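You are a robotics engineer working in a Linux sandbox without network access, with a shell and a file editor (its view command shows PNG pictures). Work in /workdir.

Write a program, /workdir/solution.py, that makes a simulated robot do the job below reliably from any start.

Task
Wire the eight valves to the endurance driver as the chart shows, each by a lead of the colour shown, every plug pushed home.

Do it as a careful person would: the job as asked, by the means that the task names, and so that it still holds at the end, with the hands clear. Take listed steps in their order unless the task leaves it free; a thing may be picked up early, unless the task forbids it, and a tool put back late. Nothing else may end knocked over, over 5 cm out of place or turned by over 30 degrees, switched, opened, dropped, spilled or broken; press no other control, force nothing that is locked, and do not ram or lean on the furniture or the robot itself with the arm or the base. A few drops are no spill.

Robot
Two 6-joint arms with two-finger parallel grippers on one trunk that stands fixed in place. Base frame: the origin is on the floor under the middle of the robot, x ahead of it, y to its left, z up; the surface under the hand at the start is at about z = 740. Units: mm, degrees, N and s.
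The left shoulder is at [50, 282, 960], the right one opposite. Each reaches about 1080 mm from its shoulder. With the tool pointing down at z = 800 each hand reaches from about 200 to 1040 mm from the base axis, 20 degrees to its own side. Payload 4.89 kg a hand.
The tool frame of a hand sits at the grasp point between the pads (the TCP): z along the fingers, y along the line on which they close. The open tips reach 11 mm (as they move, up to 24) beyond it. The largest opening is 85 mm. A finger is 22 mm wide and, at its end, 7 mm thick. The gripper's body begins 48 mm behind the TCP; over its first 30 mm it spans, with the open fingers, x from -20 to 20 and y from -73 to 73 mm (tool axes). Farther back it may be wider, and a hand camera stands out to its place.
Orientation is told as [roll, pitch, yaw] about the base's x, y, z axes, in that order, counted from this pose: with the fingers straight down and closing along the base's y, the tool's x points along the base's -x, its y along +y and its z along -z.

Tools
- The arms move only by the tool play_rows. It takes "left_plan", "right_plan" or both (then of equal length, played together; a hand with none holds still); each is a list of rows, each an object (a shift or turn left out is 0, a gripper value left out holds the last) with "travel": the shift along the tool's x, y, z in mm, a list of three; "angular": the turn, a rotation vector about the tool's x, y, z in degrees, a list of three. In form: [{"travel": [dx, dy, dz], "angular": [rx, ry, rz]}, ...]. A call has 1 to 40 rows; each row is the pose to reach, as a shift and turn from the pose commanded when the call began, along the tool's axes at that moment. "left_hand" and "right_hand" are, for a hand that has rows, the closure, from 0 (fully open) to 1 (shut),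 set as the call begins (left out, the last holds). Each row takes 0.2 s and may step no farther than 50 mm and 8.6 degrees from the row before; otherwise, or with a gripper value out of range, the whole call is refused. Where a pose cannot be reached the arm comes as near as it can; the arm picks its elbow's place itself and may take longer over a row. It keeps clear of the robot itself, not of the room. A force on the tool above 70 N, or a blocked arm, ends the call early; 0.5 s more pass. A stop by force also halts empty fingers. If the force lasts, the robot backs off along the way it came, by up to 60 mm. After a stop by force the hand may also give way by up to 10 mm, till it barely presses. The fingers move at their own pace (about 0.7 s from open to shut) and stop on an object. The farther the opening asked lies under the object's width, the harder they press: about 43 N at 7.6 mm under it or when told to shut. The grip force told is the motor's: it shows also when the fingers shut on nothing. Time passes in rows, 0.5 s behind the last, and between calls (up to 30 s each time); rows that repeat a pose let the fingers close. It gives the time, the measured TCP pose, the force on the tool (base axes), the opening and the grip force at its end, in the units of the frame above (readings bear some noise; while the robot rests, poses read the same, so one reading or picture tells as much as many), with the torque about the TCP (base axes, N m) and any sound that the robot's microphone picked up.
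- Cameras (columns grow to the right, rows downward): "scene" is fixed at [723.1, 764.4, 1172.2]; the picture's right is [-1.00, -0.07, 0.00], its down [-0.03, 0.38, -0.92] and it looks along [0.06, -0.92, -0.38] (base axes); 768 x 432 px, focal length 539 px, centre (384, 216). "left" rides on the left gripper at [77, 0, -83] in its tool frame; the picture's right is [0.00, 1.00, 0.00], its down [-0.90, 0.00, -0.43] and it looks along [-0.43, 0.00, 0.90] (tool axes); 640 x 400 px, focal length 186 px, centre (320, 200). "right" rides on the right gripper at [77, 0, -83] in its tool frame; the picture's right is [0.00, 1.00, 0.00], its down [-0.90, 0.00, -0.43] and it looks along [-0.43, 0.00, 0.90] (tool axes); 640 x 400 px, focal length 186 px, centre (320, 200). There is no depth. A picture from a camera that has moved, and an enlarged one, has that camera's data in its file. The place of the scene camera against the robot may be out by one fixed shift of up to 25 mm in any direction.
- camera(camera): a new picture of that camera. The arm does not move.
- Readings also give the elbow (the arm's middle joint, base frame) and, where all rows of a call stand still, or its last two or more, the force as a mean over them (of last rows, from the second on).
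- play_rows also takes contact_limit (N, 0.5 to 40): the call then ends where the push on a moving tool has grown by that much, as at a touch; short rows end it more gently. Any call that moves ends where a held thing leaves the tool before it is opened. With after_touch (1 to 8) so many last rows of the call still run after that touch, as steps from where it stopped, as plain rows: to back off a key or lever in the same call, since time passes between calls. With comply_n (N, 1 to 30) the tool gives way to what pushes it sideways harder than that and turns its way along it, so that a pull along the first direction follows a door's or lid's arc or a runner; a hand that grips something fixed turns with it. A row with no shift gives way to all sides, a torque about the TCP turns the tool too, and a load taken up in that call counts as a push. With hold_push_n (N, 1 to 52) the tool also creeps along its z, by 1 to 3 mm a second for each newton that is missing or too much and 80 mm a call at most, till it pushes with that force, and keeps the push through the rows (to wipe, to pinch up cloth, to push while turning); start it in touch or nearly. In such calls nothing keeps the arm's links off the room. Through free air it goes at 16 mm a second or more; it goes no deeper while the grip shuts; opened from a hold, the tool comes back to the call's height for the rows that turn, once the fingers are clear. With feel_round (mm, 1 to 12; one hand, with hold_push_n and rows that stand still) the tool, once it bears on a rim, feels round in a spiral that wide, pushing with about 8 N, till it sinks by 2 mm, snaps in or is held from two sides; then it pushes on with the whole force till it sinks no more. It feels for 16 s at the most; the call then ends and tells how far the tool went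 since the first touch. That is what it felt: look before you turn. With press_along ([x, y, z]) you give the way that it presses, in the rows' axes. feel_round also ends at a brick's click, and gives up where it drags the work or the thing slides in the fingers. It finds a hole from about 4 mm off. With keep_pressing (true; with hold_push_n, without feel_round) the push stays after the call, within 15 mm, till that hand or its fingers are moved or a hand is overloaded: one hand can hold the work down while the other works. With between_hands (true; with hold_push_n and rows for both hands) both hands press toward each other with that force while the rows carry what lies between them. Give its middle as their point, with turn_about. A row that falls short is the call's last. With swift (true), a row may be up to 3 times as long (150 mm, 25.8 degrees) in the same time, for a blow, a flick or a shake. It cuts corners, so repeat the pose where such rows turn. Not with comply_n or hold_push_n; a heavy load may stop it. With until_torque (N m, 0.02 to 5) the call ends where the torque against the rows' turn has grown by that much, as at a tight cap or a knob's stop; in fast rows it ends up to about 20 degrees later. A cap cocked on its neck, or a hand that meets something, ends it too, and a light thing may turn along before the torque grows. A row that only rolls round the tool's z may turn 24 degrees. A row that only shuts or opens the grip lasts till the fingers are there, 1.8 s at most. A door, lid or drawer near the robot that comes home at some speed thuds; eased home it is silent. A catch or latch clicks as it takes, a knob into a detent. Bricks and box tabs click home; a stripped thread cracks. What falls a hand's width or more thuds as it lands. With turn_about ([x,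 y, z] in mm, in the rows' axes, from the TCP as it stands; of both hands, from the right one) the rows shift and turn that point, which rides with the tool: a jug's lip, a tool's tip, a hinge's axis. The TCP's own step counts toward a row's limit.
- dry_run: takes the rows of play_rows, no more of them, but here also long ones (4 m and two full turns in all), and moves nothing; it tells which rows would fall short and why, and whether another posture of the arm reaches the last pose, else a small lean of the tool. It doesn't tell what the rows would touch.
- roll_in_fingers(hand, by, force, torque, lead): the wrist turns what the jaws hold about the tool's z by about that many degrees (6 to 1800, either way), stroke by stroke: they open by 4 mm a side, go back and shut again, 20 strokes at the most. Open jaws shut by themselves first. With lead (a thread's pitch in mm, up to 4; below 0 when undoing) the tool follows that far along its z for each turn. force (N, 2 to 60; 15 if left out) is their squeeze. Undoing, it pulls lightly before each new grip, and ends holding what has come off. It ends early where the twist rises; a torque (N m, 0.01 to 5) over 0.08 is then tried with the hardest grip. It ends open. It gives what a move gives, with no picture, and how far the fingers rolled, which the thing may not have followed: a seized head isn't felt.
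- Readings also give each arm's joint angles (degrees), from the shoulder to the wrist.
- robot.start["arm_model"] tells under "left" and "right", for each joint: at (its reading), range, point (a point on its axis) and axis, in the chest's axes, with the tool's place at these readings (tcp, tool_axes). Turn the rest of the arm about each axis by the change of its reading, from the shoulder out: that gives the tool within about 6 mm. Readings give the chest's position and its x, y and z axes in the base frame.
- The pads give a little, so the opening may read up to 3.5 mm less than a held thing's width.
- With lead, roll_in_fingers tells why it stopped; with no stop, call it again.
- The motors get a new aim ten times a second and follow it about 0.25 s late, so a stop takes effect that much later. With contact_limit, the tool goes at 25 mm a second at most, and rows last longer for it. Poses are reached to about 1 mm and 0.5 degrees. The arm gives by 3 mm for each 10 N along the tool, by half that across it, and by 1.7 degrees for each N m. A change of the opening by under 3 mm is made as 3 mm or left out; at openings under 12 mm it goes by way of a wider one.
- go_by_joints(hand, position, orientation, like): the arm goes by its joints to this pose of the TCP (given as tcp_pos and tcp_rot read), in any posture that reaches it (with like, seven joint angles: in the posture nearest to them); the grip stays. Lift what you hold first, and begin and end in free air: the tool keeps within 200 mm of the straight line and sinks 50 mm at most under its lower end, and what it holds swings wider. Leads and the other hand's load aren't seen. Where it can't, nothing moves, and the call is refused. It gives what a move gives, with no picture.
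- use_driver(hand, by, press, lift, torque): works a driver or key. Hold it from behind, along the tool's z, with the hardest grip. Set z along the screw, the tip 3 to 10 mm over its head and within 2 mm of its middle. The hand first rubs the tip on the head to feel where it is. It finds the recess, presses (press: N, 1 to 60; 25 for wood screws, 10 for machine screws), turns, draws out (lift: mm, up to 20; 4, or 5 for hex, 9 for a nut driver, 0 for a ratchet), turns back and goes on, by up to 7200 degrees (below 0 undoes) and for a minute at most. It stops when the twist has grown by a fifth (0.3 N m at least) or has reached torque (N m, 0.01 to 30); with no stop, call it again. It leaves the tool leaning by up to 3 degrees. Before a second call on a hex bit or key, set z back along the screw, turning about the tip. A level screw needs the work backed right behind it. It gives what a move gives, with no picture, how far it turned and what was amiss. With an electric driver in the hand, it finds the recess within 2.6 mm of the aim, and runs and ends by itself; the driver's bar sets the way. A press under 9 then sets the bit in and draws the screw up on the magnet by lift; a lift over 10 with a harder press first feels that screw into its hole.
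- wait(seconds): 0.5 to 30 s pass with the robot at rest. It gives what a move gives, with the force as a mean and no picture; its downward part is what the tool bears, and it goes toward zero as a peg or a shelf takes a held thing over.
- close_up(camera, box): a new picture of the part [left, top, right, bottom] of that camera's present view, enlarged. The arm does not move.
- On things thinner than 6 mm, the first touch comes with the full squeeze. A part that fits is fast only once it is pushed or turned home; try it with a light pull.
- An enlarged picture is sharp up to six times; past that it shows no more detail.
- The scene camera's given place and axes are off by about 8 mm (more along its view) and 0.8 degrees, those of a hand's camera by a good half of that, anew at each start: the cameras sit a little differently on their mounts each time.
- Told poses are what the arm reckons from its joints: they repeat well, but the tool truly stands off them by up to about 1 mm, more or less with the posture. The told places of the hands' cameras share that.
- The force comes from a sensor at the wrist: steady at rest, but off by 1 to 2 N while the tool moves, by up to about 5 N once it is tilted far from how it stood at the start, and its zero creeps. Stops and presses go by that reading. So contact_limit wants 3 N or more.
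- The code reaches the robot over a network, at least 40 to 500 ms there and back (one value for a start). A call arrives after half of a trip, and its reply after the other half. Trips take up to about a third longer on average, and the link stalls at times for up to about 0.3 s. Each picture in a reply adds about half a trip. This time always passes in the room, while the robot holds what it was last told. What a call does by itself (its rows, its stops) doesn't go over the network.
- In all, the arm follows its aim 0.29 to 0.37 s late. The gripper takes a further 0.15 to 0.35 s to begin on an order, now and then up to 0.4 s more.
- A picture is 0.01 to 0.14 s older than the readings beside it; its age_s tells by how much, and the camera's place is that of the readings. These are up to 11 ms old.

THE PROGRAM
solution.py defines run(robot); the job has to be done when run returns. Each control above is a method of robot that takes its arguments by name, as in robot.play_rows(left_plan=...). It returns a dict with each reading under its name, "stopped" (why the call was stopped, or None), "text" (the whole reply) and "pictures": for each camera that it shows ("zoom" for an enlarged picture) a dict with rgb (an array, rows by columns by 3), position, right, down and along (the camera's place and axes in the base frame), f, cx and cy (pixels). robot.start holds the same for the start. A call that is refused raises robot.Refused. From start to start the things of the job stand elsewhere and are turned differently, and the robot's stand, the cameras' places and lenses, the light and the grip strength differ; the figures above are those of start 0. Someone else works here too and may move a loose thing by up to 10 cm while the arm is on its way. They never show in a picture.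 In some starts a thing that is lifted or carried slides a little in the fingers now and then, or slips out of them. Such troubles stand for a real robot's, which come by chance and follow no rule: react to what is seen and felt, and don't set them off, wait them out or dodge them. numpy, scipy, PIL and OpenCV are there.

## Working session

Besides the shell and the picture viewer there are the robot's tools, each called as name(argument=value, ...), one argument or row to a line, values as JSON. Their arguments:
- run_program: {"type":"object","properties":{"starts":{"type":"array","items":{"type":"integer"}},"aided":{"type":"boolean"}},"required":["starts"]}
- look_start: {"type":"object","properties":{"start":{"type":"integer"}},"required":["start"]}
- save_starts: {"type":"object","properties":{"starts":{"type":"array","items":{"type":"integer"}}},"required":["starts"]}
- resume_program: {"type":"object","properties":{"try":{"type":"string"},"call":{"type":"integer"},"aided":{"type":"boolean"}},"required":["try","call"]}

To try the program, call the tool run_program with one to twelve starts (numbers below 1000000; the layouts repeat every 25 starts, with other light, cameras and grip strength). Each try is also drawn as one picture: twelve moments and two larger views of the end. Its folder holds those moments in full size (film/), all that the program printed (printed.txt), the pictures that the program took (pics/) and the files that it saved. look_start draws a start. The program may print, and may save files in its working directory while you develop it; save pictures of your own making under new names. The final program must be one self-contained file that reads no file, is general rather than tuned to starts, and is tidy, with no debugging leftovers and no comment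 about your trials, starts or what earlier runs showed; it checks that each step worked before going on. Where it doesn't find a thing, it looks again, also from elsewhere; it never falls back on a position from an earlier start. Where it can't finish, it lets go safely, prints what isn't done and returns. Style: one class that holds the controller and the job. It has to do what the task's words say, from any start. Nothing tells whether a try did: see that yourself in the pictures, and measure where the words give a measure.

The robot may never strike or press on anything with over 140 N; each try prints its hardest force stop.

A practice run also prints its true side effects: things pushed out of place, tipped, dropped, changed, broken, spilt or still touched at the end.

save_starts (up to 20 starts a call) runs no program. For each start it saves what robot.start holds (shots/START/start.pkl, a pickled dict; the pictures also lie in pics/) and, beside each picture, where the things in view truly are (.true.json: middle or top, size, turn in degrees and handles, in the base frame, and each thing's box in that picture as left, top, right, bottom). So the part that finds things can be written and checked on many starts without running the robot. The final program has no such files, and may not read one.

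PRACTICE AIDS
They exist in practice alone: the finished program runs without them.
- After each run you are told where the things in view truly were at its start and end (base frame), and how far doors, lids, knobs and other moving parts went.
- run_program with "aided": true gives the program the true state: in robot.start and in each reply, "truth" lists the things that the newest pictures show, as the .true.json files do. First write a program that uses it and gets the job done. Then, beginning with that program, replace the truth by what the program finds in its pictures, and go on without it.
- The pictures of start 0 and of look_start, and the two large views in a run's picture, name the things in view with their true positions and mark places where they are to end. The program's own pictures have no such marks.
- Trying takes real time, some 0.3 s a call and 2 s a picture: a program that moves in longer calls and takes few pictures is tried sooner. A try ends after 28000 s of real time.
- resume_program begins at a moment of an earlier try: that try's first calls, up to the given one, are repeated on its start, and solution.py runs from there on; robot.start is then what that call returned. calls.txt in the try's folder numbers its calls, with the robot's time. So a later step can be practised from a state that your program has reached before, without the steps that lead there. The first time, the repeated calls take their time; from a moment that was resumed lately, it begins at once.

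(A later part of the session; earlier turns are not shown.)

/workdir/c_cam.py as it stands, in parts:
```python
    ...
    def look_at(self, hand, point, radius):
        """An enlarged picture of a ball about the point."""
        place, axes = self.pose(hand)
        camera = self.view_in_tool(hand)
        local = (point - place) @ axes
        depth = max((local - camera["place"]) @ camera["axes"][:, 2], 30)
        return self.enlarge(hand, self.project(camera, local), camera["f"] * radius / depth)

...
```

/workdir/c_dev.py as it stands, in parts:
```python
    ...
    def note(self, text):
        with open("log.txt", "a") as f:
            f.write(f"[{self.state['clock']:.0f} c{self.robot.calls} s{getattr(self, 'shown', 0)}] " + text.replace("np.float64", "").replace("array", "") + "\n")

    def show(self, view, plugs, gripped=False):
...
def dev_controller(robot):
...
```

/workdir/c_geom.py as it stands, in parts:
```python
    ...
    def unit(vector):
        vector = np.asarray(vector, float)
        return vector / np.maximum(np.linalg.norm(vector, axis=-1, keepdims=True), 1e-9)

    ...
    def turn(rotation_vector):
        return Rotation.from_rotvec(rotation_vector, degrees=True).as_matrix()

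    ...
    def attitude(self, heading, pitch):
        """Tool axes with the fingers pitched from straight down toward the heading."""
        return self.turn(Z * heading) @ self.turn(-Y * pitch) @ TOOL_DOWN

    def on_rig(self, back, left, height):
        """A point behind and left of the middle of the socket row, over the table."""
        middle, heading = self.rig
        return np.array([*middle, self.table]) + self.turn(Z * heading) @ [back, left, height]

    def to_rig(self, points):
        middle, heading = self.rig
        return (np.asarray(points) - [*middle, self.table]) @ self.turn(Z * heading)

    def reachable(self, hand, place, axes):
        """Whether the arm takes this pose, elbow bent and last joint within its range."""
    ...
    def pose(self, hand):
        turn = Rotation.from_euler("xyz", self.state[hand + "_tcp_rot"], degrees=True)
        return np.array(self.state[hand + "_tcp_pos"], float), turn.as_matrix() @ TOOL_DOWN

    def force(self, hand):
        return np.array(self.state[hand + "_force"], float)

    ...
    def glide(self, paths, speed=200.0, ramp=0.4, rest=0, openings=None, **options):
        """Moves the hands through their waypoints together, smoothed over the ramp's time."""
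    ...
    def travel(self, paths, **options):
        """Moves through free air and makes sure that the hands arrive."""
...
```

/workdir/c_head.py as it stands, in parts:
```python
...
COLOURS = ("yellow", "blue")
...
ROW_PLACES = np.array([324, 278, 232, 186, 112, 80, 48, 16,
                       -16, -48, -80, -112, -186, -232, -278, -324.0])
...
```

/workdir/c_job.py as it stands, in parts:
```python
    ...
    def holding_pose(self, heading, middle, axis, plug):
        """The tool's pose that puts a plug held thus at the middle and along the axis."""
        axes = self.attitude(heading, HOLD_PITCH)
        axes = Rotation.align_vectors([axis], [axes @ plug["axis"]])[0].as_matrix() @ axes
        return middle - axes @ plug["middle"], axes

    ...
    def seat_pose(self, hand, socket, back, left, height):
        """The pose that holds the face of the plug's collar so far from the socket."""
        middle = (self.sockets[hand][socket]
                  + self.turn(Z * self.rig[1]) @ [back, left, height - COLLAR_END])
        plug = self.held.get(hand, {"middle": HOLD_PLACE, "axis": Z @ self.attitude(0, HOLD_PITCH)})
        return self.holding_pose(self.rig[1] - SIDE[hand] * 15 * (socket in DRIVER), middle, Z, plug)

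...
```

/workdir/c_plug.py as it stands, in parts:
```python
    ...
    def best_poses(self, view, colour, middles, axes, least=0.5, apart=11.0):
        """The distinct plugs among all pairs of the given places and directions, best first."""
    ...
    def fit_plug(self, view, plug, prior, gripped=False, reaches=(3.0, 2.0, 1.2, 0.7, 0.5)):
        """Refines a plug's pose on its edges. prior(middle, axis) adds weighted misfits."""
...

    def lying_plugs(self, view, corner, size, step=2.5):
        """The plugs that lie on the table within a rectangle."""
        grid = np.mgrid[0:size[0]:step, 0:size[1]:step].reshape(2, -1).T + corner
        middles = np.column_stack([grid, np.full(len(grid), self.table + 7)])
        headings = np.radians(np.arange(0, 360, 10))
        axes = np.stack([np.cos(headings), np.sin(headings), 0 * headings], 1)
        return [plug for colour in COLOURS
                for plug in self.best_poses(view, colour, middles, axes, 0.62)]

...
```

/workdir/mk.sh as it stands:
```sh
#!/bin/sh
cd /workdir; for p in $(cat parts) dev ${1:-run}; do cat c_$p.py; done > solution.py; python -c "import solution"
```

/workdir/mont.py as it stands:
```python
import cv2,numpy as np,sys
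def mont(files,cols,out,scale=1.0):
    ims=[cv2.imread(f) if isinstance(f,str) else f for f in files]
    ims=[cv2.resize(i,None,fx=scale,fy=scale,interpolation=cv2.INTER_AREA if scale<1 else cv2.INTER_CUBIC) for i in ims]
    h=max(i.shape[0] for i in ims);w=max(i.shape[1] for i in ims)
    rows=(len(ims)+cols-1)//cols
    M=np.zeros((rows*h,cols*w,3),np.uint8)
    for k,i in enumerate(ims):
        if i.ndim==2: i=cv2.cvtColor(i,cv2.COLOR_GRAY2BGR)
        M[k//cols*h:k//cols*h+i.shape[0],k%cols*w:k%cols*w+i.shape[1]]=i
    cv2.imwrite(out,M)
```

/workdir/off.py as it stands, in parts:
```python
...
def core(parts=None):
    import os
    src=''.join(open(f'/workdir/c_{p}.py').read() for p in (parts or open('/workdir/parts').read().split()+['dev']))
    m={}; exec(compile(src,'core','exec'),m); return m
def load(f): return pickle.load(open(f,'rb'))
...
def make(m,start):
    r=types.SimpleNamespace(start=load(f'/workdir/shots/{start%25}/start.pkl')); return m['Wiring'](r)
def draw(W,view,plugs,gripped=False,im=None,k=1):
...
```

View /workdir/v/a.jpg

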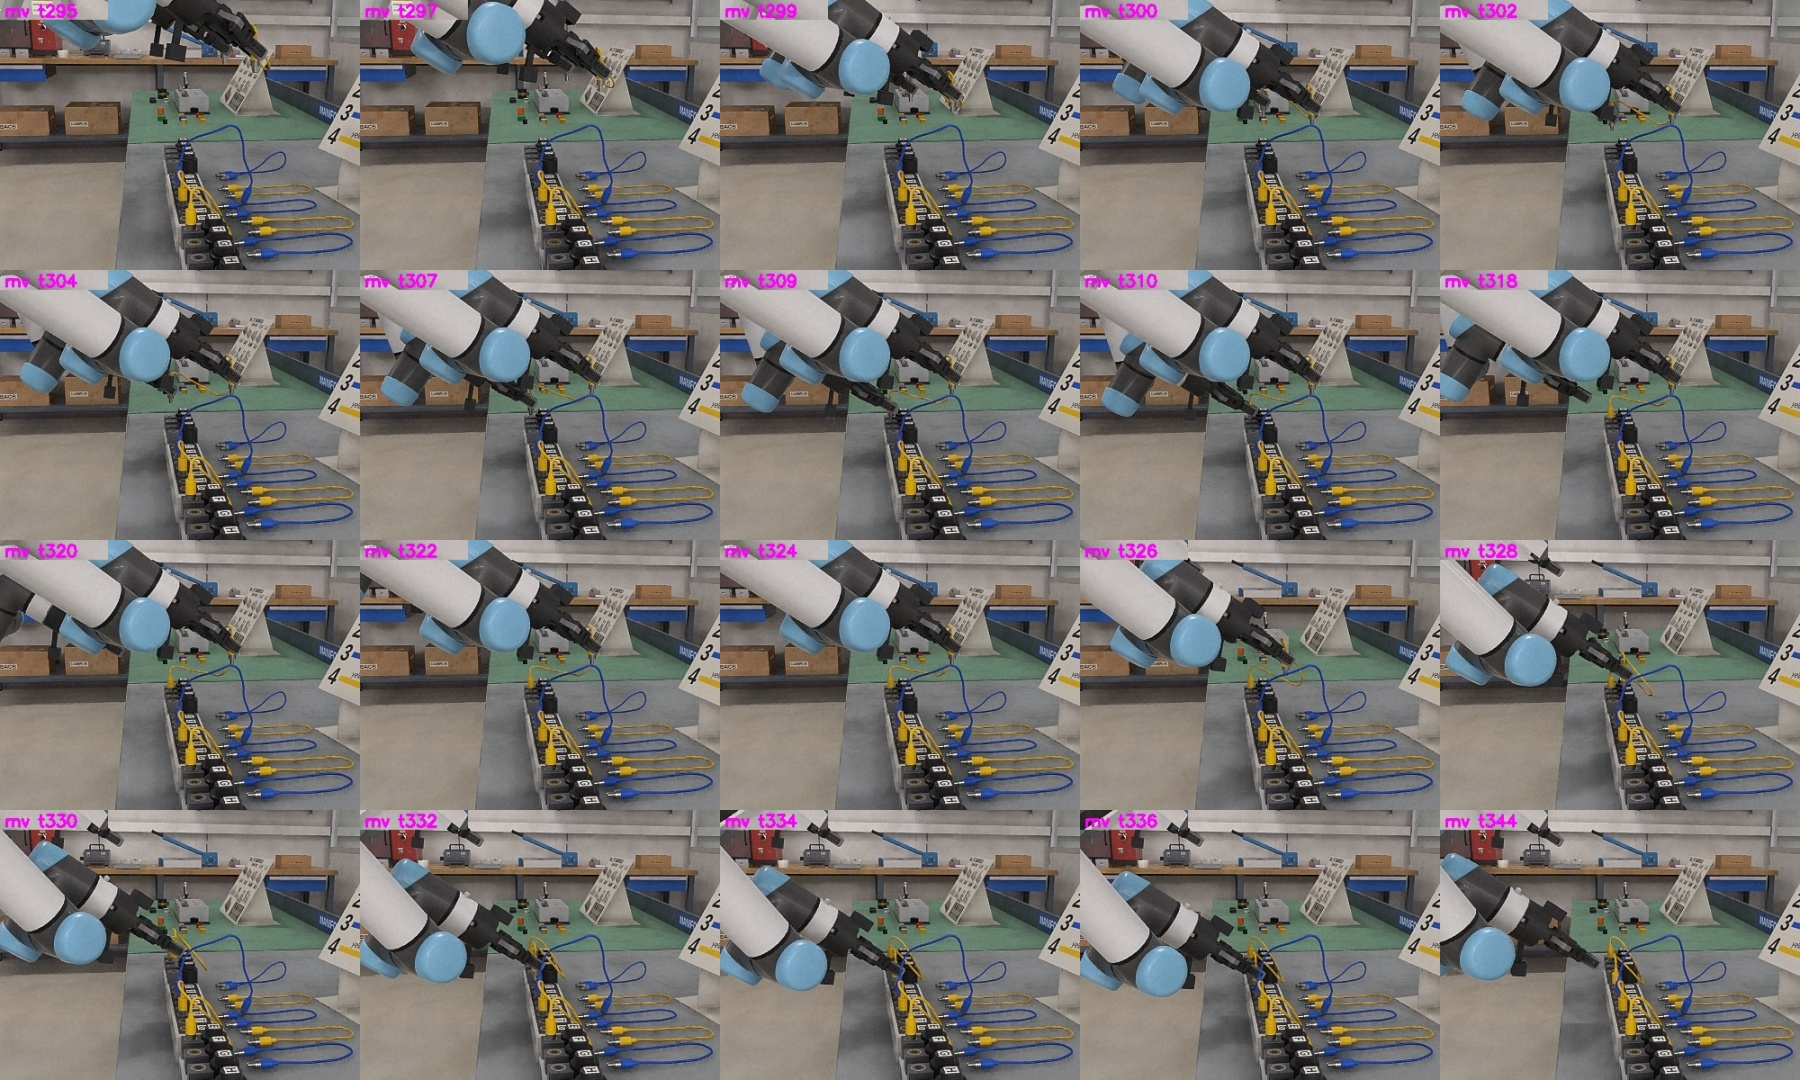

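```bash
cd /workdir && cat off.py && cat > t14.py <<'EOF'
from off import *
m=core(); W=make(m,0); W.rig=(np.array([710.,0]),0.)
np.set_printoptions(precision=1,suppress=True,linewidth=200)
for x in (800,835,870):
  for pitch in (25,38,45,55,65,75):
    out=[]
    for roll in (0,25,40):
      ax=W.attitude(-25,pitch); ax=W.turn(np.array([1,0,0.])*roll)@ax
      hs=[h for h in range(400,900,10) if W.reachable('left',np.array([x,25,740.+h]),ax)]
      out.append(max(hs) if hs else None)
    print(x,pitch,out)
print(W.start['arm_model']['left'])
EOF
python t14.py
```

```text
import pickle,glob,types,numpy as np,cv2,time,sys
from mont import mont
np.set_printoptions(precision=2,suppress=True,linewidth=200)
def core(parts=None):
    import os
    src=''.join(open(f'/workdir/c_{p}.py').read() for p in (parts or open('/workdir/parts').read().split()+['dev']))
    m={}; exec(compile(src,'core','exec'),m); return m
def load(f): return pickle.load(open(f,'rb'))
def pic(f): return list(load(f)['pictures'].values())[-1]
def make(m,start):
    r=types.SimpleNamespace(start=load(f'/workdir/shots/{start%25}/start.pkl')); return m['Wiring'](r)
def draw(W,view,plugs,gripped=False,im=None,k=1):
    if im is None:
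        im=np.ascontiguousarray(view['rgb'][:,:,::-1].astype(np.uint8)); im=cv2.resize(im,None,fx=k,fy=k,interpolation=cv2.INTER_CUBIC)
    for p in plugs:
        if p is None: continue
        mk=W.outline(view['place'],p['middle'],p['axis'],gripped)
        for (u,v),kk in zip((W.project(view,W.outline_points(view['place'],p['middle'],p['axis'],mk))+0.5)*k-0.5,mk[:,3]):
            cv2.circle(im,(int(u*16),int(v*16)),14,(0,0,255) if kk else (0,255,0),-1,cv2.LINE_AA,4)
    return im
800 25 [530, 450, 410]
800 38 [620, 550, 520]
800 45 [660, 600, 570]
800 55 [720, 670, 640]
800 65 [770, 720, 700]
800 75 [820, 770, 750]
835 25 [490, 400, None]
835 38 [580, 510, 480]
835 45 [630, 560, 530]
835 55 [690, 630, 600]
835 65 [740, 690, 660]
835 75 [790, 740, 720]
870 25 [430, None, None]
870 38 [540, 460, 420]
870 45 [590, 520, 480]
870 55 [650, 590, 560]
870 65 [700, 650, 620]
870 75 [750, 700, 680]
{'at': [4.0, 19.94, 0.0, 87.44, 107.37, 89.98, 3.99], 'range': [[-170.0, 170.0], [-95.0, 112.0], [0.0, 0.0], [2.0, 164.0], [-66.0, 273.0], [-170.0, 170.0], [-175.0, 175.0]], 'point': [[60.0, 420.0, 0.0], [50.4, 282.3, 0.0], [50.4, 282.3, 0.0], [204.1, 402.9, 399.5], [577.3, 376.8, 282.4], [568.4, 250.1, 282.4], [668.2, 243.1, 182.4]], 'axis': [[0.0, 0.0, -1.0], [0.0698, 0.9976, 0.0], [0.0, 0.0, 0.0], [0.0698, 0.9976, 0.0], [-0.0698, -0.9976, 0.0], [0.9976, -0.0698, -0.0002], [0.0002, 0.0003, 1.0]], 'slides': [False, False, False, False, False, False, False], 'tcp': [668.1, 243.0, 40.3], 'tool_axes': [[-1.0, 0.0002, 0.0002], [0.0002, 1.0, -0.0003], [-0.0002, -0.0003, -1.0]]}
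```

```bash
cd /workdir && python - <<'EOF'
import json
t=json.load(open('shots/3/pics/'+[f for f in __import__('os').listdir('shots/3/pics') if f.endswith('scene.true.json')][0]))
print(type(t), len(t))
for x in (t if isinstance(t,list) else t.get('things',t)): 
    if 'plug' not in str(x.get('name',x))[:20] and 'lead' not in str(x.get('name',x))[:20]: print(str(x)[:260])
EOF
cat > c_exp.py <<'EOF'


def run(robot):
    W = dev_controller(robot)
    hand, socket = "left", 10
    W.travel({hand: [W.seat_pose(hand, socket, 60, 0, 95)]}, speed=100)
    W.travel({hand: [W.seat_pose(hand, socket, 0, 0, 55)]}, speed=80)
    W.travel({hand: [W.seat_pose(hand, socket, 0, 0, 13.5)]}, speed=50, rest=1)
    zero, home = W.force(hand), W.seat_pose(hand, socket, 0, 0, 0)[0]
    def go(h):
        W.glide({hand: [W.seat_pose(hand, socket, 0, 0, h)]}, speed=15, ramp=0.2)
        W.note(f"{h}: off {W.pose(hand)[0] - home} F {W.force(hand) - zero} {[l for l in W.state['text'].split(chr(10)) if 'heard' in l]}")
    for h in (3, -3, -7, -10):
        go(h)
    W.show(W.look_at(hand, W.sockets[hand][socket] + 10 * Z, 35), [])
    W.travel({"right": [(W.on_rig(-30, -260, 170), W.attitude(70, 50))]})
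    W.show(W.look_at("right", W.sockets["right"][socket] + 10 * Z, 35), [])
    for h in (-13, -16, -19):
        go(h)
    W.show(W.look_at("right", W.sockets["right"][socket] + 10 * Z, 35), [])
    for h in (0, 1, 2, 3, 4, 5, 6, 7, 8, 9, 10, 12, 14):
        go(h)
    print(open("log.txt").read())
EOF
echo 012_start0/ck_0592 > resume.txt; ./mk.sh exp
```

```text
<class 'dict'> 2
```

resume_program(
  try="012_start0",
  call=592,
)

```text
start 0: the program ran to its end; ended at 931 s after 27 calls; force stops 0; side effects: wr yellow4 b is still touched; wr yellow7 is still touched; picture: runs/015_start0/film.png
truly, at the start (base frame, mm): yellow test lead middle [1026.0, 246.0, 743.0]; yellow plug middle [924.0, 284.0, 747.0], turned -98.0 degrees; yellow plug middle [918.0, 237.0, 747.0], turned -98.0 degrees; blue test lead middle [1008.0, 135.0, 743.0]; blue plug middle [913.0, 186.0, 747.0], turned -105.0 degrees; blue plug middle [901.0, 138.0, 747.0], turned -106.0 degrees; blue test lead middle [933.0, -13.0, 743.0]; blue plug middle [831.0, 20.0, 747.0], turned -95.0 degrees; blue plug middle [827.0, -28.0, 747.0], turned -95.0 degrees; yellow test lead middle [931.0, 101.0, 744.0]; yellow plug middle [825.0, 102.0, 747.0], turned -78.0 degrees; yellow plug middle [830.0, 64.0, 747.0], turned -80.0 degrees; blue test lead middle [933.0, -198.0, 743.0]; blue plug middle [836.0, -151.0, 747.0], turned -103.0 degrees; blue plug middle [825.0, -198.0, 747.0], turned -103.0 degrees; yellow test lead middle [937.0, -104.0, 743.0]
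truly, at the end (base frame, mm): yellow test lead middle [744.0, 157.0, 825.0]; yellow plug middle [710.0, 237.0, 821.0], turned 114.0 degrees; yellow plug middle [710.0, 72.0, 807.0], turned 50.0 degrees; blue test lead middle [737.0, 164.0, 842.0]; blue plug middle [710.0, 284.0, 821.0], turned 127.0 degrees; blue plug middle [710.0, 40.0, 807.0], turned 31.0 degrees; blue test lead middle [659.0, -228.0, 852.0]; blue plug middle [710.0, -318.0, 821.0], turned 51.0 degrees; blue plug middle [710.0, -152.0, 807.0], turned 116.0 degrees; yellow test lead middle [729.0, -243.0, 849.0]; yellow plug middle [710.0, -364.0, 821.0], turned -160.0 degrees; yellow plug middle [709.0, -119.0, 822.0], turned -106.0 degrees; blue test lead middle [735.0, -168.0, 827.0]; blue plug middle [710.0, -57.0, 807.0], turned 135.0 degrees; blue plug middle [710.0, -272.0, 821.0], turned 58.0 degrees; yellow test lead middle [687.0, 74.0, 891.0]
resumed from /workdir/runs/012_start0/ck_0592_t898.9.pkl [ 0.  -0.1 -0.2]
[907 c596 s198] 3: off [-0.09 -0.42  6.13] F [0.2 1.2 5.7] []
[908 c597 s198] -3: off [-0.09 -0.12  4.23] F [-0.1  2.5 13.9] []
[909 c598 s198] -7: off [-0.49 -0.12  2.13] F [-0.8  1.9 16.8] []
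[910 c599 s198] -10: off [-0.59 -0.12  1.73] F [-1.2  2.9 21. ] []
[915 c603 s200] -13: off [-0.59  0.18  1.23] F [-1.5  3.3 26.4] []
[916 c604 s200] -16: off [-0.49 -0.12 -0.37] F [-1.2  3.3 29.3] ['heard: snap']
[917 c605 s200] -19: off [-0.59 -0.02 -0.37] F [-1.7  3.9 34.2] []
[920 c607 s201] 0: off [ 0.21 -0.32  1.73] F [ 0.5 -0.1  4.6] []
[920 c608 s201] 1: off [ 0.21 -0.32  1.73] F [ 2.6 -0.1  2.5] []
[922 c609 s201] 2: off [ 0.21 -0.22  1.83] F [ 3.5 -2.7  0.6] []
[922 c610 s201] 3: off [ 0.31 -0.32  1.83] F [ 3.3 -0.6 -1. ] []
[924 c611 s201] 4: off [ 0.31 -0.22  2.13] F [ 3.8 -2.7 -2.2] []
[924 c612 s201] 5: off [ 0.51 -0.42  2.43] F [ 3.5 -1.  -4.2] []
[926 c613 s201] 6: off [ 0.51 -0.42  2.43] F [ 3.4 -0.9 -4.2] []
[926 c614 s201] 7: off [ 0.51 -0.22  2.63] F [ 4.2 -2.8 -6.1] []
[927 c615 s201] 8: off [ 0.61 -0.42  2.93] F [ 3.7 -0.9 -8.2] []
[928 c616 s201] 9: off [-0.09 -0.12  9.13] F [ 2.8 -2.1  0.1] ['heard: pop']
[929 c617 s201] 10: off [-0.69 -0.02 10.33] F [ 0.3  0.3 -0.6] []
[930 c618 s201] 12: off [-0.89 -0.52 11.93] F [ 0.1  0.5 -0.6] []
[931 c619 s201] 14: off [-1.09  0.68 13.73] F [ 0.5  0.3 -0.7] []
```

```bash
cd /workdir && python -c "
from mont import mont
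d='runs/015_start0/'
mont([d+'s%d.jpg'%k for k in (199,200,201)],2,'v/a.jpg',1.1)
"; python - <<'EOF'
import json,glob
t=json.load(open(glob.glob('/workdir/shots/3/pics/*scene.true.json')[0]))
print(t.keys())
for x in t['things']:
    s=json.dumps(x)
    if 'plug' not in s[:40] and 'lead' not in s[:40]: print(s[:300])
print(len(t['things']))
EOF
```

```text
dict_keys(['time_s', 'things'])
16
```

View /workdir/v/a.jpg

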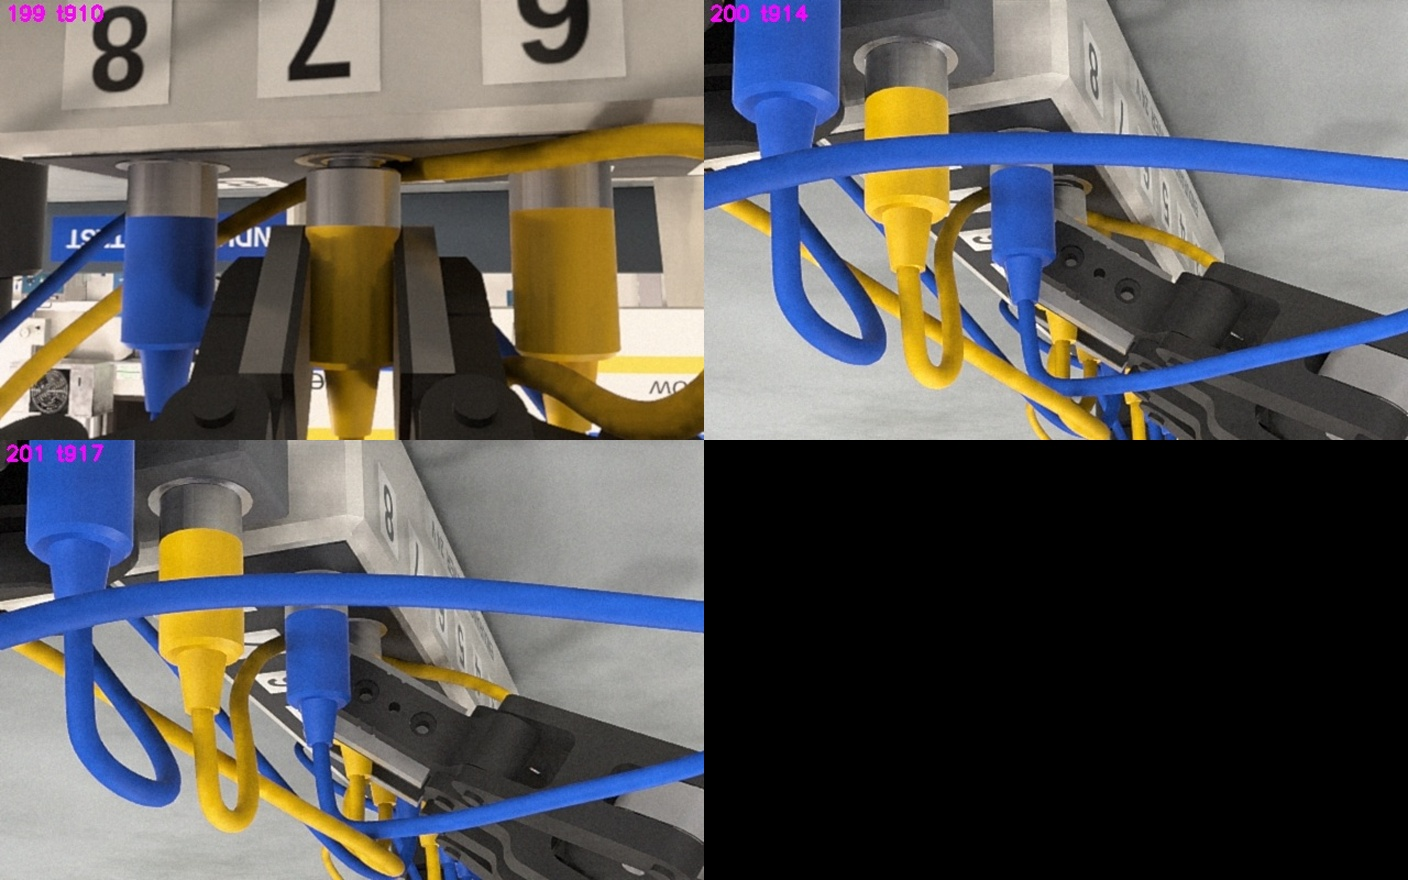

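```bash
cd /workdir && cat > t15.py <<'EOF'
import re,glob,sys,numpy as np
np.set_printoptions(precision=1,suppress=True,linewidth=200)
def vec(s): return np.array(s.split(),float)
rows=[]
for d in sorted(glob.glob(f'runs/{sys.argv[1]}_start*')):
    L=open(d+'/log.txt').read().split('\n')
    for a,b in zip(L,L[1:]):
        m=re.match(r'\[(\d+) c\d+ s(\d+)\] hanging (\w+) \[(.*?)\] \[(.*?)\].* f(\S+)',a); n=re.match(r'.*held (\w+) \w+ \[(.*?)\] \[(.*?)\].* f(\S+) width (\S+)',b)
        if m and n:
            e=vec(n[2])-eval(sys.argv[2]); ax=vec(m[5])
            rows.append((d[-7:],m[1],m[2],n[1],m[3],e[[0,2]],np.degrees(np.arccos(min(1,ax[2]))),ax[:2],m[6],n[4]))
E=np.array([np.linalg.norm(r[5]) for r in rows]); print(len(E),np.percentile(E,[50,75,90,95]))
for r in rows:
    if np.linalg.norm(r[5])>2.5: print(*r)
print(np.percentile([r[6] for r in rows],[10,50,75,90,99]))
EOF
python t15.py 012 "[2.5,0,15]"; python -c "
from mont import mont
import glob,cv2
f=[sorted(glob.glob(f'runs/012_start{s}/n*_done.jpg'))[k] for s in (0,1,2,5,6) for k in (1,3,5,6)]
def crop(x,s):
    i=cv2.imread(x); return i[110:400,150:560]
mont([crop(x,0) for x in f],4,'v/a.jpg',0.95)
"
```

```text
107 [ 1.3  1.9  6.6 10.1]
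_start0 981 210 left yellow [ 7.6 -5.2] 24.494648471419676 [0.4 0.2] 0.82 0.88
_start0 996 215 left yellow [ 8.1 -5.2] 24.494648471419676 [0.4 0.2] 0.80 0.82
_start0 1010 220 left yellow [ 8.2 -5.8] 24.494648471419676 [0.3 0.2] 0.80 0.88
_start0 1024 225 left yellow [ 8.4 -6. ] 24.494648471419676 [0.4 0.2] 0.86 0.83
_start0 1037 230 left yellow [ 8.5 -5.7] 24.494648471419676 [0.4 0.2] 0.81 0.86
_start0 1051 235 left yellow [ 8.2 -5.6] 24.494648471419676 [0.4 0.2] 0.78 0.90
_start0 1065 240 left yellow [ 8.6 -5.8] 24.494648471419676 [0.4 0.2] 0.84 0.83
_start0 1079 245 left yellow [ 8.7 -5.7] 24.494648471419676 [0.4 0.2] 0.83 0.87
_start0 1093 250 left yellow [ 8.1 -6. ] 24.494648471419676 [0.4 0.2] 0.86 0.86
_start0 1107 255 left yellow [ 8.3 -5.8] 24.494648471419676 [0.3 0.2] 0.86 0.85
_start1 746 140 left yellow [-2.6  1.6] 24.494648471419676 [ 0.4 -0.2] 0.90 0.94
_start3 87 20 right blue [ 3.  -1.8] 11.478340954533579 [0.2 0. ] 0.70 0.99
_start3 262 53 left yellow [-2.4 -2.8] 0.0 [0.1 0. ] 0.96 0.94
_start3 590 124 right blue [ 1.9 -2.1] 14.069867747572133 [0.2 0.1] 0.92 1.00
_start3 703 149 left yellow [-4.2  2.1] 27.126753117273967 [ 0.4 -0.1] 0.90 0.91
_start5 390 81 right blue [ 21.9 -34.3] 0.0 [0. 0.] 0.49 0.71
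_start6 374 87 left blue [ 2.8 -3.9] 19.948443588802704 [ 0.3 -0.1] 0.91 0.81
[ 0.  16.3 21.6 24.5 25.8]
```

View /workdir/v/a.jpg

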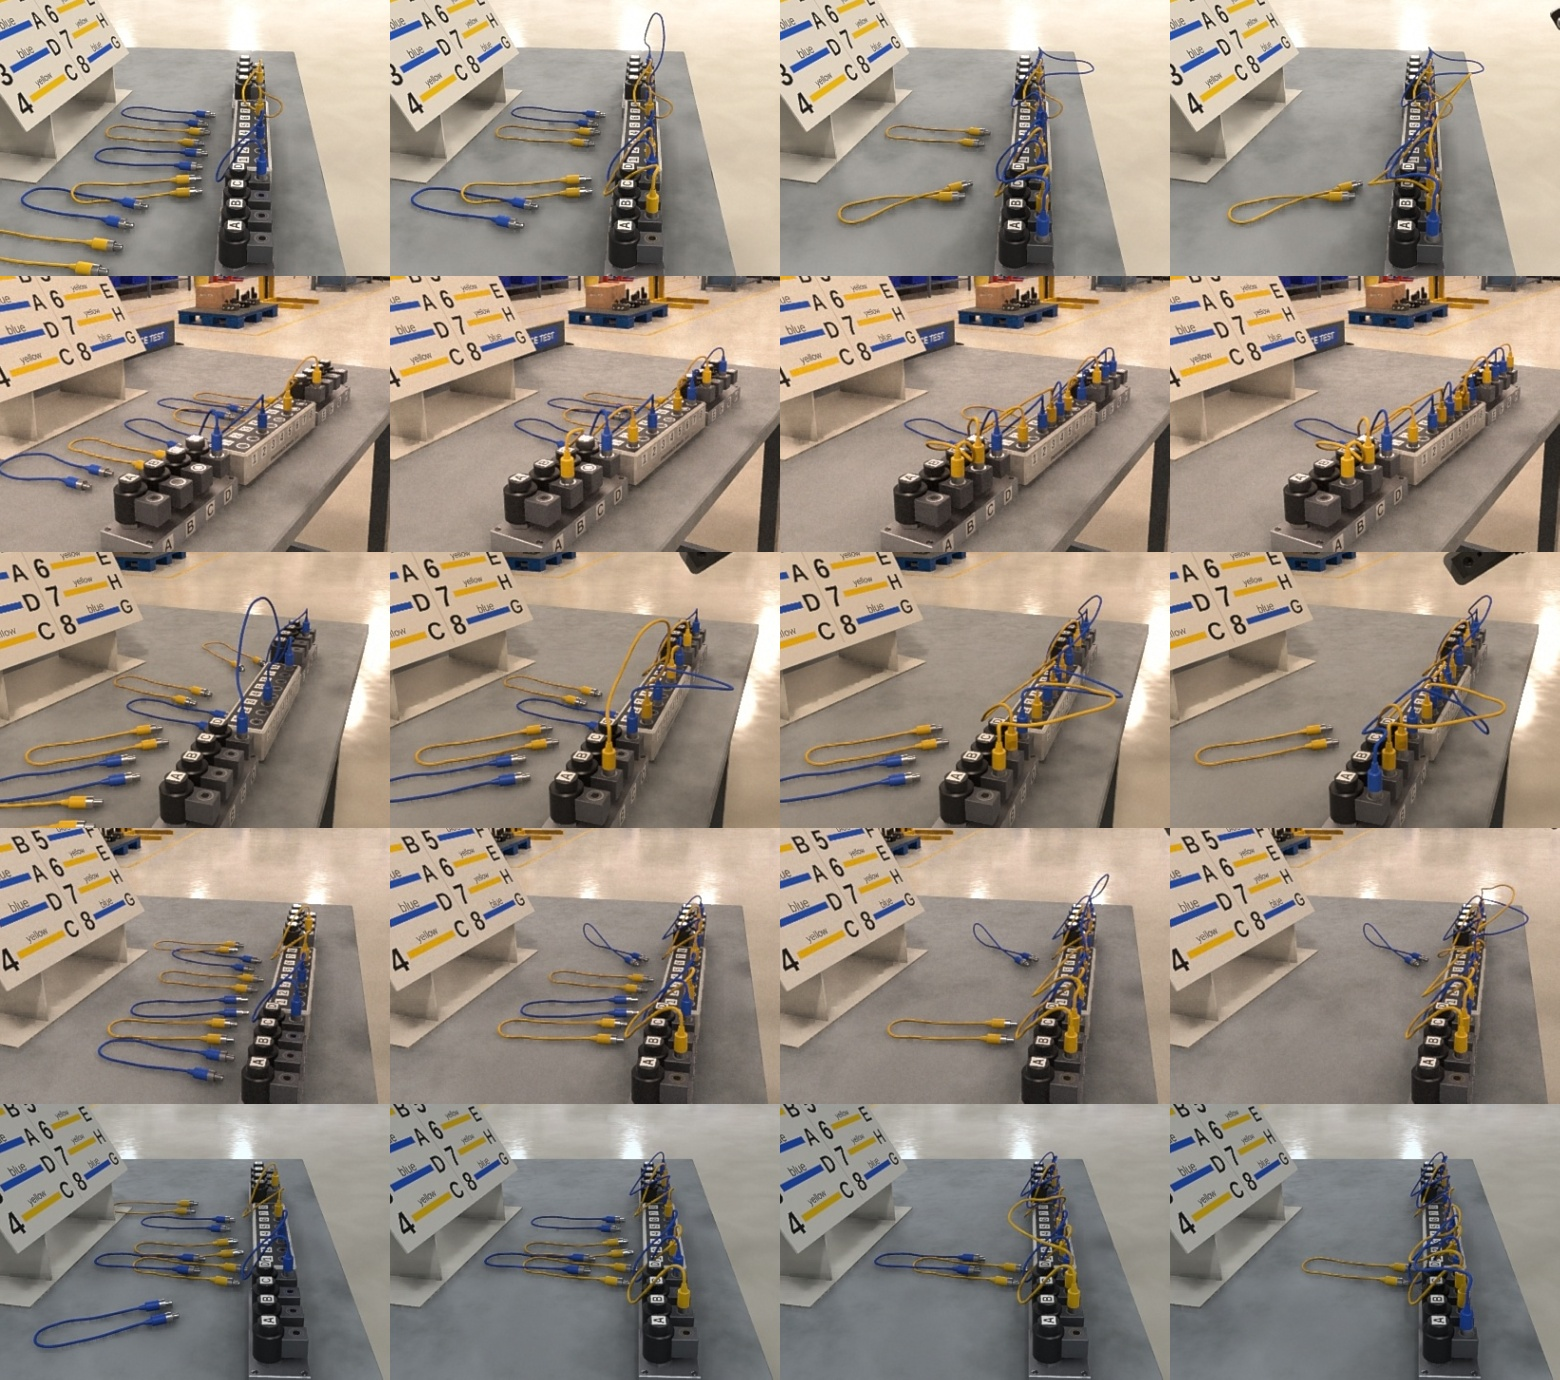

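```bash
cd /workdir && python - <<'EOF'
s=open('c_plug.py').read()
a=s.index('    def lying_plugs(self')
s=s[:a]+'''    def best_fit(self, view, plugs, prior, gripped=False):
        """Fits from each first guess, then from nearer, farther and leaning starts."""
        def best_of(starts, reaches):
            return max((self.fit_plug(view, start, prior, gripped, reaches) for start in starts),
                       key=lambda fitted: fitted["support"])

        def varied(plug, depths, leans):
            sight = plug["middle"] - view["place"]
            hinge = self.unit(np.cross(sight, plug["axis"]))
            return [dict(plug, middle=plug["middle"] + depth * sight,
                         axis=self.turn(lean * hinge) @ plug["axis"])
                    for depth in depths for lean in leans]

        plug = best_of(plugs, (3.0, 2.0, 1.2, 0.7))
        plug = best_of(varied(plug, (-0.06, 0, 0.06), (-12, 0, 12)), (1.0, 0.7, 0.5))
        return best_of(varied(plug, (-0.025, 0, 0.025), (-4, 0, 4)), (0.5, 0.3, 0.3))

    def lying_plugs(self, view, corner, size, step):
        """The plugs that lie on the table within a rectangle, clear of the rig."""
        grid = np.mgrid[0:size[0]:step, 0:size[1]:step].reshape(2, -1).T + corner
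        middles = np.column_stack([grid, np.full(len(grid), self.table + 7)])
        back, left, _ = self.to_rig(middles).T
        middles = middles[(np.abs(back - 10) > 45) | (np.abs(left) > ROW_PLACES[0] + 60)]
        headings = np.radians(np.arange(0, 360, 10))
        axes = np.stack([np.cos(headings), np.sin(headings), 0 * headings], 1)

        def prior(middle, axis):
            return [middle[2] - self.table - 7.3, axis[2] / 0.08]

        return [self.fit_plug(view, plug, prior) for colour in COLOURS
                for plug in self.best_poses(view, colour, middles, axes, 0.62)]

    def hanging_plug(self, view, colour, guess, spread):
        """The plug that hangs tip down within the spread of the guess, or None."""
        ray = self.unit(guess - view["place"])
        aside = self.unit(np.cross(Z, ray))
        frame = np.array([ray, aside, np.cross(ray, aside)])
        step = max(1.5, spread / 30)
        grid = np.mgrid[-spread:spread + 1:max(8, spread / 4), -spread:spread:step,
                        -spread:spread:step].reshape(3, -1).T
        axes = self.unit([Z + lean * aside for lean in np.linspace(-0.9, 0.9, 13)])

        def prior(middle, axis):
            return [*(middle - guess) / spread, *axis[:2] / 0.4]

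        found = self.best_poses(view, colour, guess + grid @ frame, axes)[:3]
        plug = found and self.best_fit(view, found, prior)
        return plug if plug and plug["fit"] > 0.55 else None

    def gripped_plug(self, view, guess):
        """The pose of the plug between the pads; the view is in the frame of the tool."""
        middle, axis = guess["middle"] * [1, 0, 1], self.unit(guess["axis"] * [1, 0, 1])
        across = self.unit(np.cross(middle - view["place"], Y))
        found = self.best_poses(view, guess["colour"], middle + np.outer(np.arange(-14, 15), across),
                                axis[None], 0.35)

        def prior(middle, axis):
            return [middle[1] / 0.7, axis[1] / 0.05]

        plug = found and self.best_fit(view, [guess, found[0]], prior, True)
        return plug if plug and plug["fit"] > 0.55 else None

'''
open('c_plug.py','w').write(s)
EOF
cat > t16.py <<'EOF'
from off import *
import re
m=core(); W=make(m,0); 
def vec(s): return np.array(s.split(),float)
run=sys.argv[1]; wanted=np.array(eval(sys.argv[2])); rows=[]
for d in sorted(glob.glob(f'runs/{run}_start*')):
    L=open(d+'/log.txt').read().split('\n')
    for a,b in zip(L,L[1:]):
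        mm=re.match(r'\[(\d+) c\d+ s(\d+)\] hanging (\w+) \[(.*?)\] \[(.*?)\].* f(\S+)',a); n=re.match(r'.*held (\w+) \w+ \[(.*?)\] \[(.*?)\].* f(\S+) width (\S+)',b)
        if mm and n:
            e=vec(n[2])-wanted; e[1]=0; ax=vec(mm[5])
            if np.linalg.norm(e)<2 and np.random.rand()>0.3: continue
            view,pl=load(f'{d}/s{int(mm[2]):03d}.pkl'); view['rgb']=view['rgb'].astype(np.float32); old=pl[0]
            hd=-m['SIDE'][n[1]]*25
            _,axes=W.holding_pose(hd,old['middle'],old['axis'],{'middle':wanted,'axis':m['Z']@W.attitude(0,55)})
            truth=old['middle']+axes@e
            t=time.process_time(); new=W.hanging_plug(view,old['colour'],old['middle']+np.random.randn(3)*4,35); t=time.process_time()-t
            if new is None: print(d,mm[2],'None'); continue
            en=(truth-new['middle'])@axes
            rows.append((np.linalg.norm(e),np.linalg.norm(en[[0,2]])))
            if max(rows[-1])>2.5: print(d[-7:],mm[2],e[[0,2]],en[[0,2]],round(new['fit'],2),round(new['support'],2),round(old['support'],2),new['axis'],old['axis'],round(t,2))
print(np.percentile(rows,[50,75,90,100],axis=0))
EOF
python t16.py 012 "[2.5,0,15]"
cat > t17.py <<'EOF'
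from off import *
import re
m=core(); W=make(m,0); 
def vec(s): return np.array(s.split(),float)
run=sys.argv[1]; rows=[]
for d in sorted(glob.glob(f'runs/{run}_start*')):
    L=open(d+'/log.txt').read().split('\n'); last={}; prev=''
    for b in L:
        n=re.match(r'\[\d+ c\d+ s(\d+)\] held (\w+) (\w+) \[(.*?)\] \[(.*?)\].* f(\S+) width (\S+)',b)
        if n:
            view,pl=load(f'{d}/s{int(n[1]):03d}.pkl'); view['rgb']=view['rgb'].astype(np.float32); old=pl[0]
            first='hanging' in prev or n[2] not in last
            guess={'middle':np.array(eval(sys.argv[2])),'axis':m['Z']@W.attitude(0,55),'colour':n[3]} if first else last[n[2]]
            new=W.gripped_plug(view,guess)
            if new is None: print(d,n[1],'None',old['fit']); continue
            tip=lambda p:p['middle']-30.7*p['axis']
            dd=np.linalg.norm(tip(new)-tip(old)); ch=0 if first else np.linalg.norm(tip(new)-tip(guess))
            rows.append((dd,ch,new['fit']))
            if dd>0.7 or ch>0.7 or new['fit']<0.8: print(d[-7:],n[1],first,'old',old['middle'],round(old['support'],2),'new',new['middle'],round(new['support'],2),round(new['fit'],2),'diff %.1f change %.1f'%(dd,ch))
            last[n[2]]=new
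        prev=b
print(len(rows),np.percentile(rows,[1,10,50,75,90,100],axis=0))
EOF
python t17.py 012 "[2.5,0,15]"
```

```text
_start0 210 [ 7.64 -5.15] [ 7.65 -5.17] 0.88 1.33 1.32 [0.36 0.21 0.91] [0.36 0.21 0.91] 0.77
_start0 215 [ 8.11 -5.17] [ 8.25 -5.29] 0.93 1.33 1.33 [0.36 0.22 0.91] [0.36 0.22 0.91] 0.8
_start0 220 [ 8.19 -5.81] [ 8.39 -6.05] 0.88 1.33 1.3 [0.35 0.22 0.91] [0.35 0.22 0.91] 0.88
_start0 225 [ 8.4  -6.04] [ 8.44 -6.03] 0.89 1.31 1.32 [0.36 0.22 0.91] [0.36 0.21 0.91] 0.84
_start0 230 [ 8.5  -5.71] [ 8.47 -5.66] 0.88 1.32 1.31 [0.36 0.22 0.91] [0.36 0.22 0.91] 0.8
_start0 235 [ 8.15 -5.63] [ 8.21 -5.66] 0.87 1.31 1.31 [0.36 0.22 0.91] [0.36 0.22 0.91] 0.82
_start0 240 [ 8.62 -5.81] [ 8.58 -5.7 ] 0.9 1.32 1.32 [0.35 0.22 0.91] [0.36 0.21 0.91] 0.86
_start0 245 [ 8.72 -5.66] [ 8.83 -5.79] 0.91 1.33 1.33 [0.36 0.22 0.91] [0.36 0.22 0.91] 0.83
_start0 250 [ 8.08 -6.  ] [ 8.08 -6.01] 0.89 1.33 1.33 [0.36 0.22 0.91] [0.36 0.22 0.91] 0.85
_start0 255 [ 8.32 -5.84] [ 8.35 -5.87] 0.92 1.34 1.34 [0.35 0.23 0.91] [0.35 0.23 0.91] 0.91
_start1 140 [-2.61  1.61] [-2.72  1.66] 0.92 1.44 1.43 [ 0.36 -0.22  0.91] [ 0.36 -0.22  0.91] 0.8
_start3 20 [ 3.04 -1.82] [ 1.13 -1.67] 0.94 1.37 1.26 [0.32 0.09 0.94] [0.2  0.04 0.98] 0.89
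_start3 53 [-2.37 -2.85] [-2.36 -2.87] 0.98 1.4 1.4 [0.05 0.01 1.  ] [0.05 0.01 1.  ] 0.74
_start3 124 [ 1.88 -2.09] [ 1.83 -2.04] 0.92 1.42 1.42 [0.23 0.09 0.97] [0.23 0.09 0.97] 0.95
_start3 149 [-4.22  2.09] [-4.03  1.9 ] 0.96 1.34 1.33 [ 0.44 -0.15  0.88] [ 0.43 -0.15  0.89] 0.92
_start5 81 [ 21.95 -34.34] [ 22.79 -35.55] 0.57 0.84 0.84 [0.04 0.   1.  ] [0.04 0.   1.  ] 0.88
_start6 87 [ 2.84 -3.92] [ 2.74 -3.85] 0.96 1.45 1.43 [ 0.32 -0.1   0.94] [ 0.32 -0.1   0.94] 0.73
[[ 1.96  1.87]
 [ 4.74  4.52]
 [10.19 10.23]
 [40.76 42.23]]
_start0 48 False old [ 4.27 -0.56 11.34] 1.18 new [ 2.88 -0.9  14.77] 1.35 0.97 diff 1.1 change 0.1
_start0 49 False old [ 2.96 -0.91 14.77] 1.49 new [ 2.97 -0.91 14.76] 1.49 0.96 diff 0.0 change 0.8
_start0 187 False old [ 7.24 -0.5   8.65] 0.99 new [ 7.24 -0.5   8.64] 0.99 0.76 diff 0.0 change 4.8
_start0 194 False old [ 2.01 -0.83 14.92] 1.47 new [ 2.01 -0.82 14.91] 1.47 0.97 diff 0.0 change 0.9
_start0 203 False old [ 3.89 -0.12 14.38] 1.33 new [ 3.89 -0.12 14.39] 1.33 0.91 diff 0.0 change 2.2
_start0 204 False old [ 3.25 -0.15 14.92] 1.4 new [ 3.25 -0.16 14.92] 1.4 1.0 diff 0.0 change 2.2
_start1 123 False old [ 1.69 -1.7  15.19] 1.5 new [ 1.69 -1.7  15.19] 1.5 1.0 diff 0.0 change 0.9
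_start2 159 False old [ 5.39  1.01 15.57] 1.47 new [ 5.4   1.01 15.56] 1.47 0.99 diff 0.0 change 2.2
_start2 187 False old [ 2.94  1.14 13.75] 1.21 new [ 2.95  1.14 13.73] 1.21 0.81 diff 0.0 change 1.0
runs/012_start3 145 None 0.8974358974358975
_start3 156 False old [-1.5  -1.09 16.76] 1.21 new [-1.52 -1.03 16.81] 1.21 0.79 diff 0.0 change 0.3
_start5 82 True old [ 24.45  -0.53 -19.34] 1.2 new [ 24.46  -0.53 -19.34] 1.2 0.71 diff 0.0 change 0.0
_start6 88 True old [ 5.34  0.26 11.08] 0.91 new [ 3.    0.43 15.87] 1.09 0.83 diff 3.4 change 0.0
_start6 89 False old [ 3.65  0.52 15.37] 1.47 new [ 3.64  0.52 15.41] 1.47 0.96 diff 0.0 change 2.6
_start6 163 False old [ 3.42  0.21 14.13] 1.12 new [ 3.42  0.21 14.13] 1.12 0.73 diff 0.0 change 0.6
309 [[0.   0.   0.8 ]
 [0.   0.   0.9 ]
 [0.01 0.07 0.97]
 [0.01 0.18 0.99]
 [0.02 0.29 1.  ]
 [3.35 4.81 1.  ]]
```

```bash
cd /workdir && cat > t18.py <<'EOF'
from off import *
m=core(); W=make(m,0); Z=m['Z']
ims=[]
for d,k,kp in (('012_start0',187,182),('012_start0',48,49),('012_start6',88,89),('012_start0',203,204),('012_start2',187,None),('012_start6',163,None)):
    view,pl=load(f'runs/{d}/s{k:03d}.pkl'); view['rgb']=view['rgb'].astype(np.float32)
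    g=load(f'runs/{d}/s{kp:03d}.pkl')[1][0] if kp else pl[0]
    prior=lambda middle,axis:[middle[1]/0.7,axis[1]/0.05]
    a=W.fit_plug(view,g,prior,True,(0.5,0.3,0.3))
    print(d,k,g['middle'],a['middle'],a['axis'],round(a['support'],2),round(a['fit'],2),'| old',pl[0]['middle'],round(pl[0]['support'],2))
    ims.append(draw(W,view,[a],True)[:,140:500])
mont(ims,3,'v/a.jpg',1.3)
EOF
python t18.py
```

```text
012_start0 187 [ 3.55 -0.18 15.94] [ 3.57 -0.17 15.89] [-0.81  0.01 -0.59] 1.19 0.9 | old [ 7.24 -0.5   8.65] 0.99
012_start0 48 [ 2.96 -0.91 14.77] [ 2.88 -0.89 14.77] [-0.81  0.   -0.59] 1.35 0.97 | old [ 4.27 -0.56 11.34] 1.18
012_start6 88 [ 3.65  0.52 15.37] [ 3.65  0.5  15.41] [-0.82  0.   -0.58] 1.06 0.77 | old [ 5.34  0.26 11.08] 0.91
012_start0 203 [ 3.25 -0.15 14.92] [ 3.89 -0.12 14.39] [-0.84 -0.   -0.54] 1.33 0.9 | old [ 3.89 -0.12 14.38] 1.33
012_start2 187 [ 2.94  1.14 13.75] [ 2.95  1.14 13.74] [-0.82 -0.   -0.57] 1.21 0.83 | old [ 2.94  1.14 13.75] 1.21
012_start6 163 [ 3.42  0.21 14.13] [ 3.42  0.21 14.13] [-0.82 -0.   -0.57] 1.12 0.73 | old [ 3.42  0.21 14.13] 1.12
```

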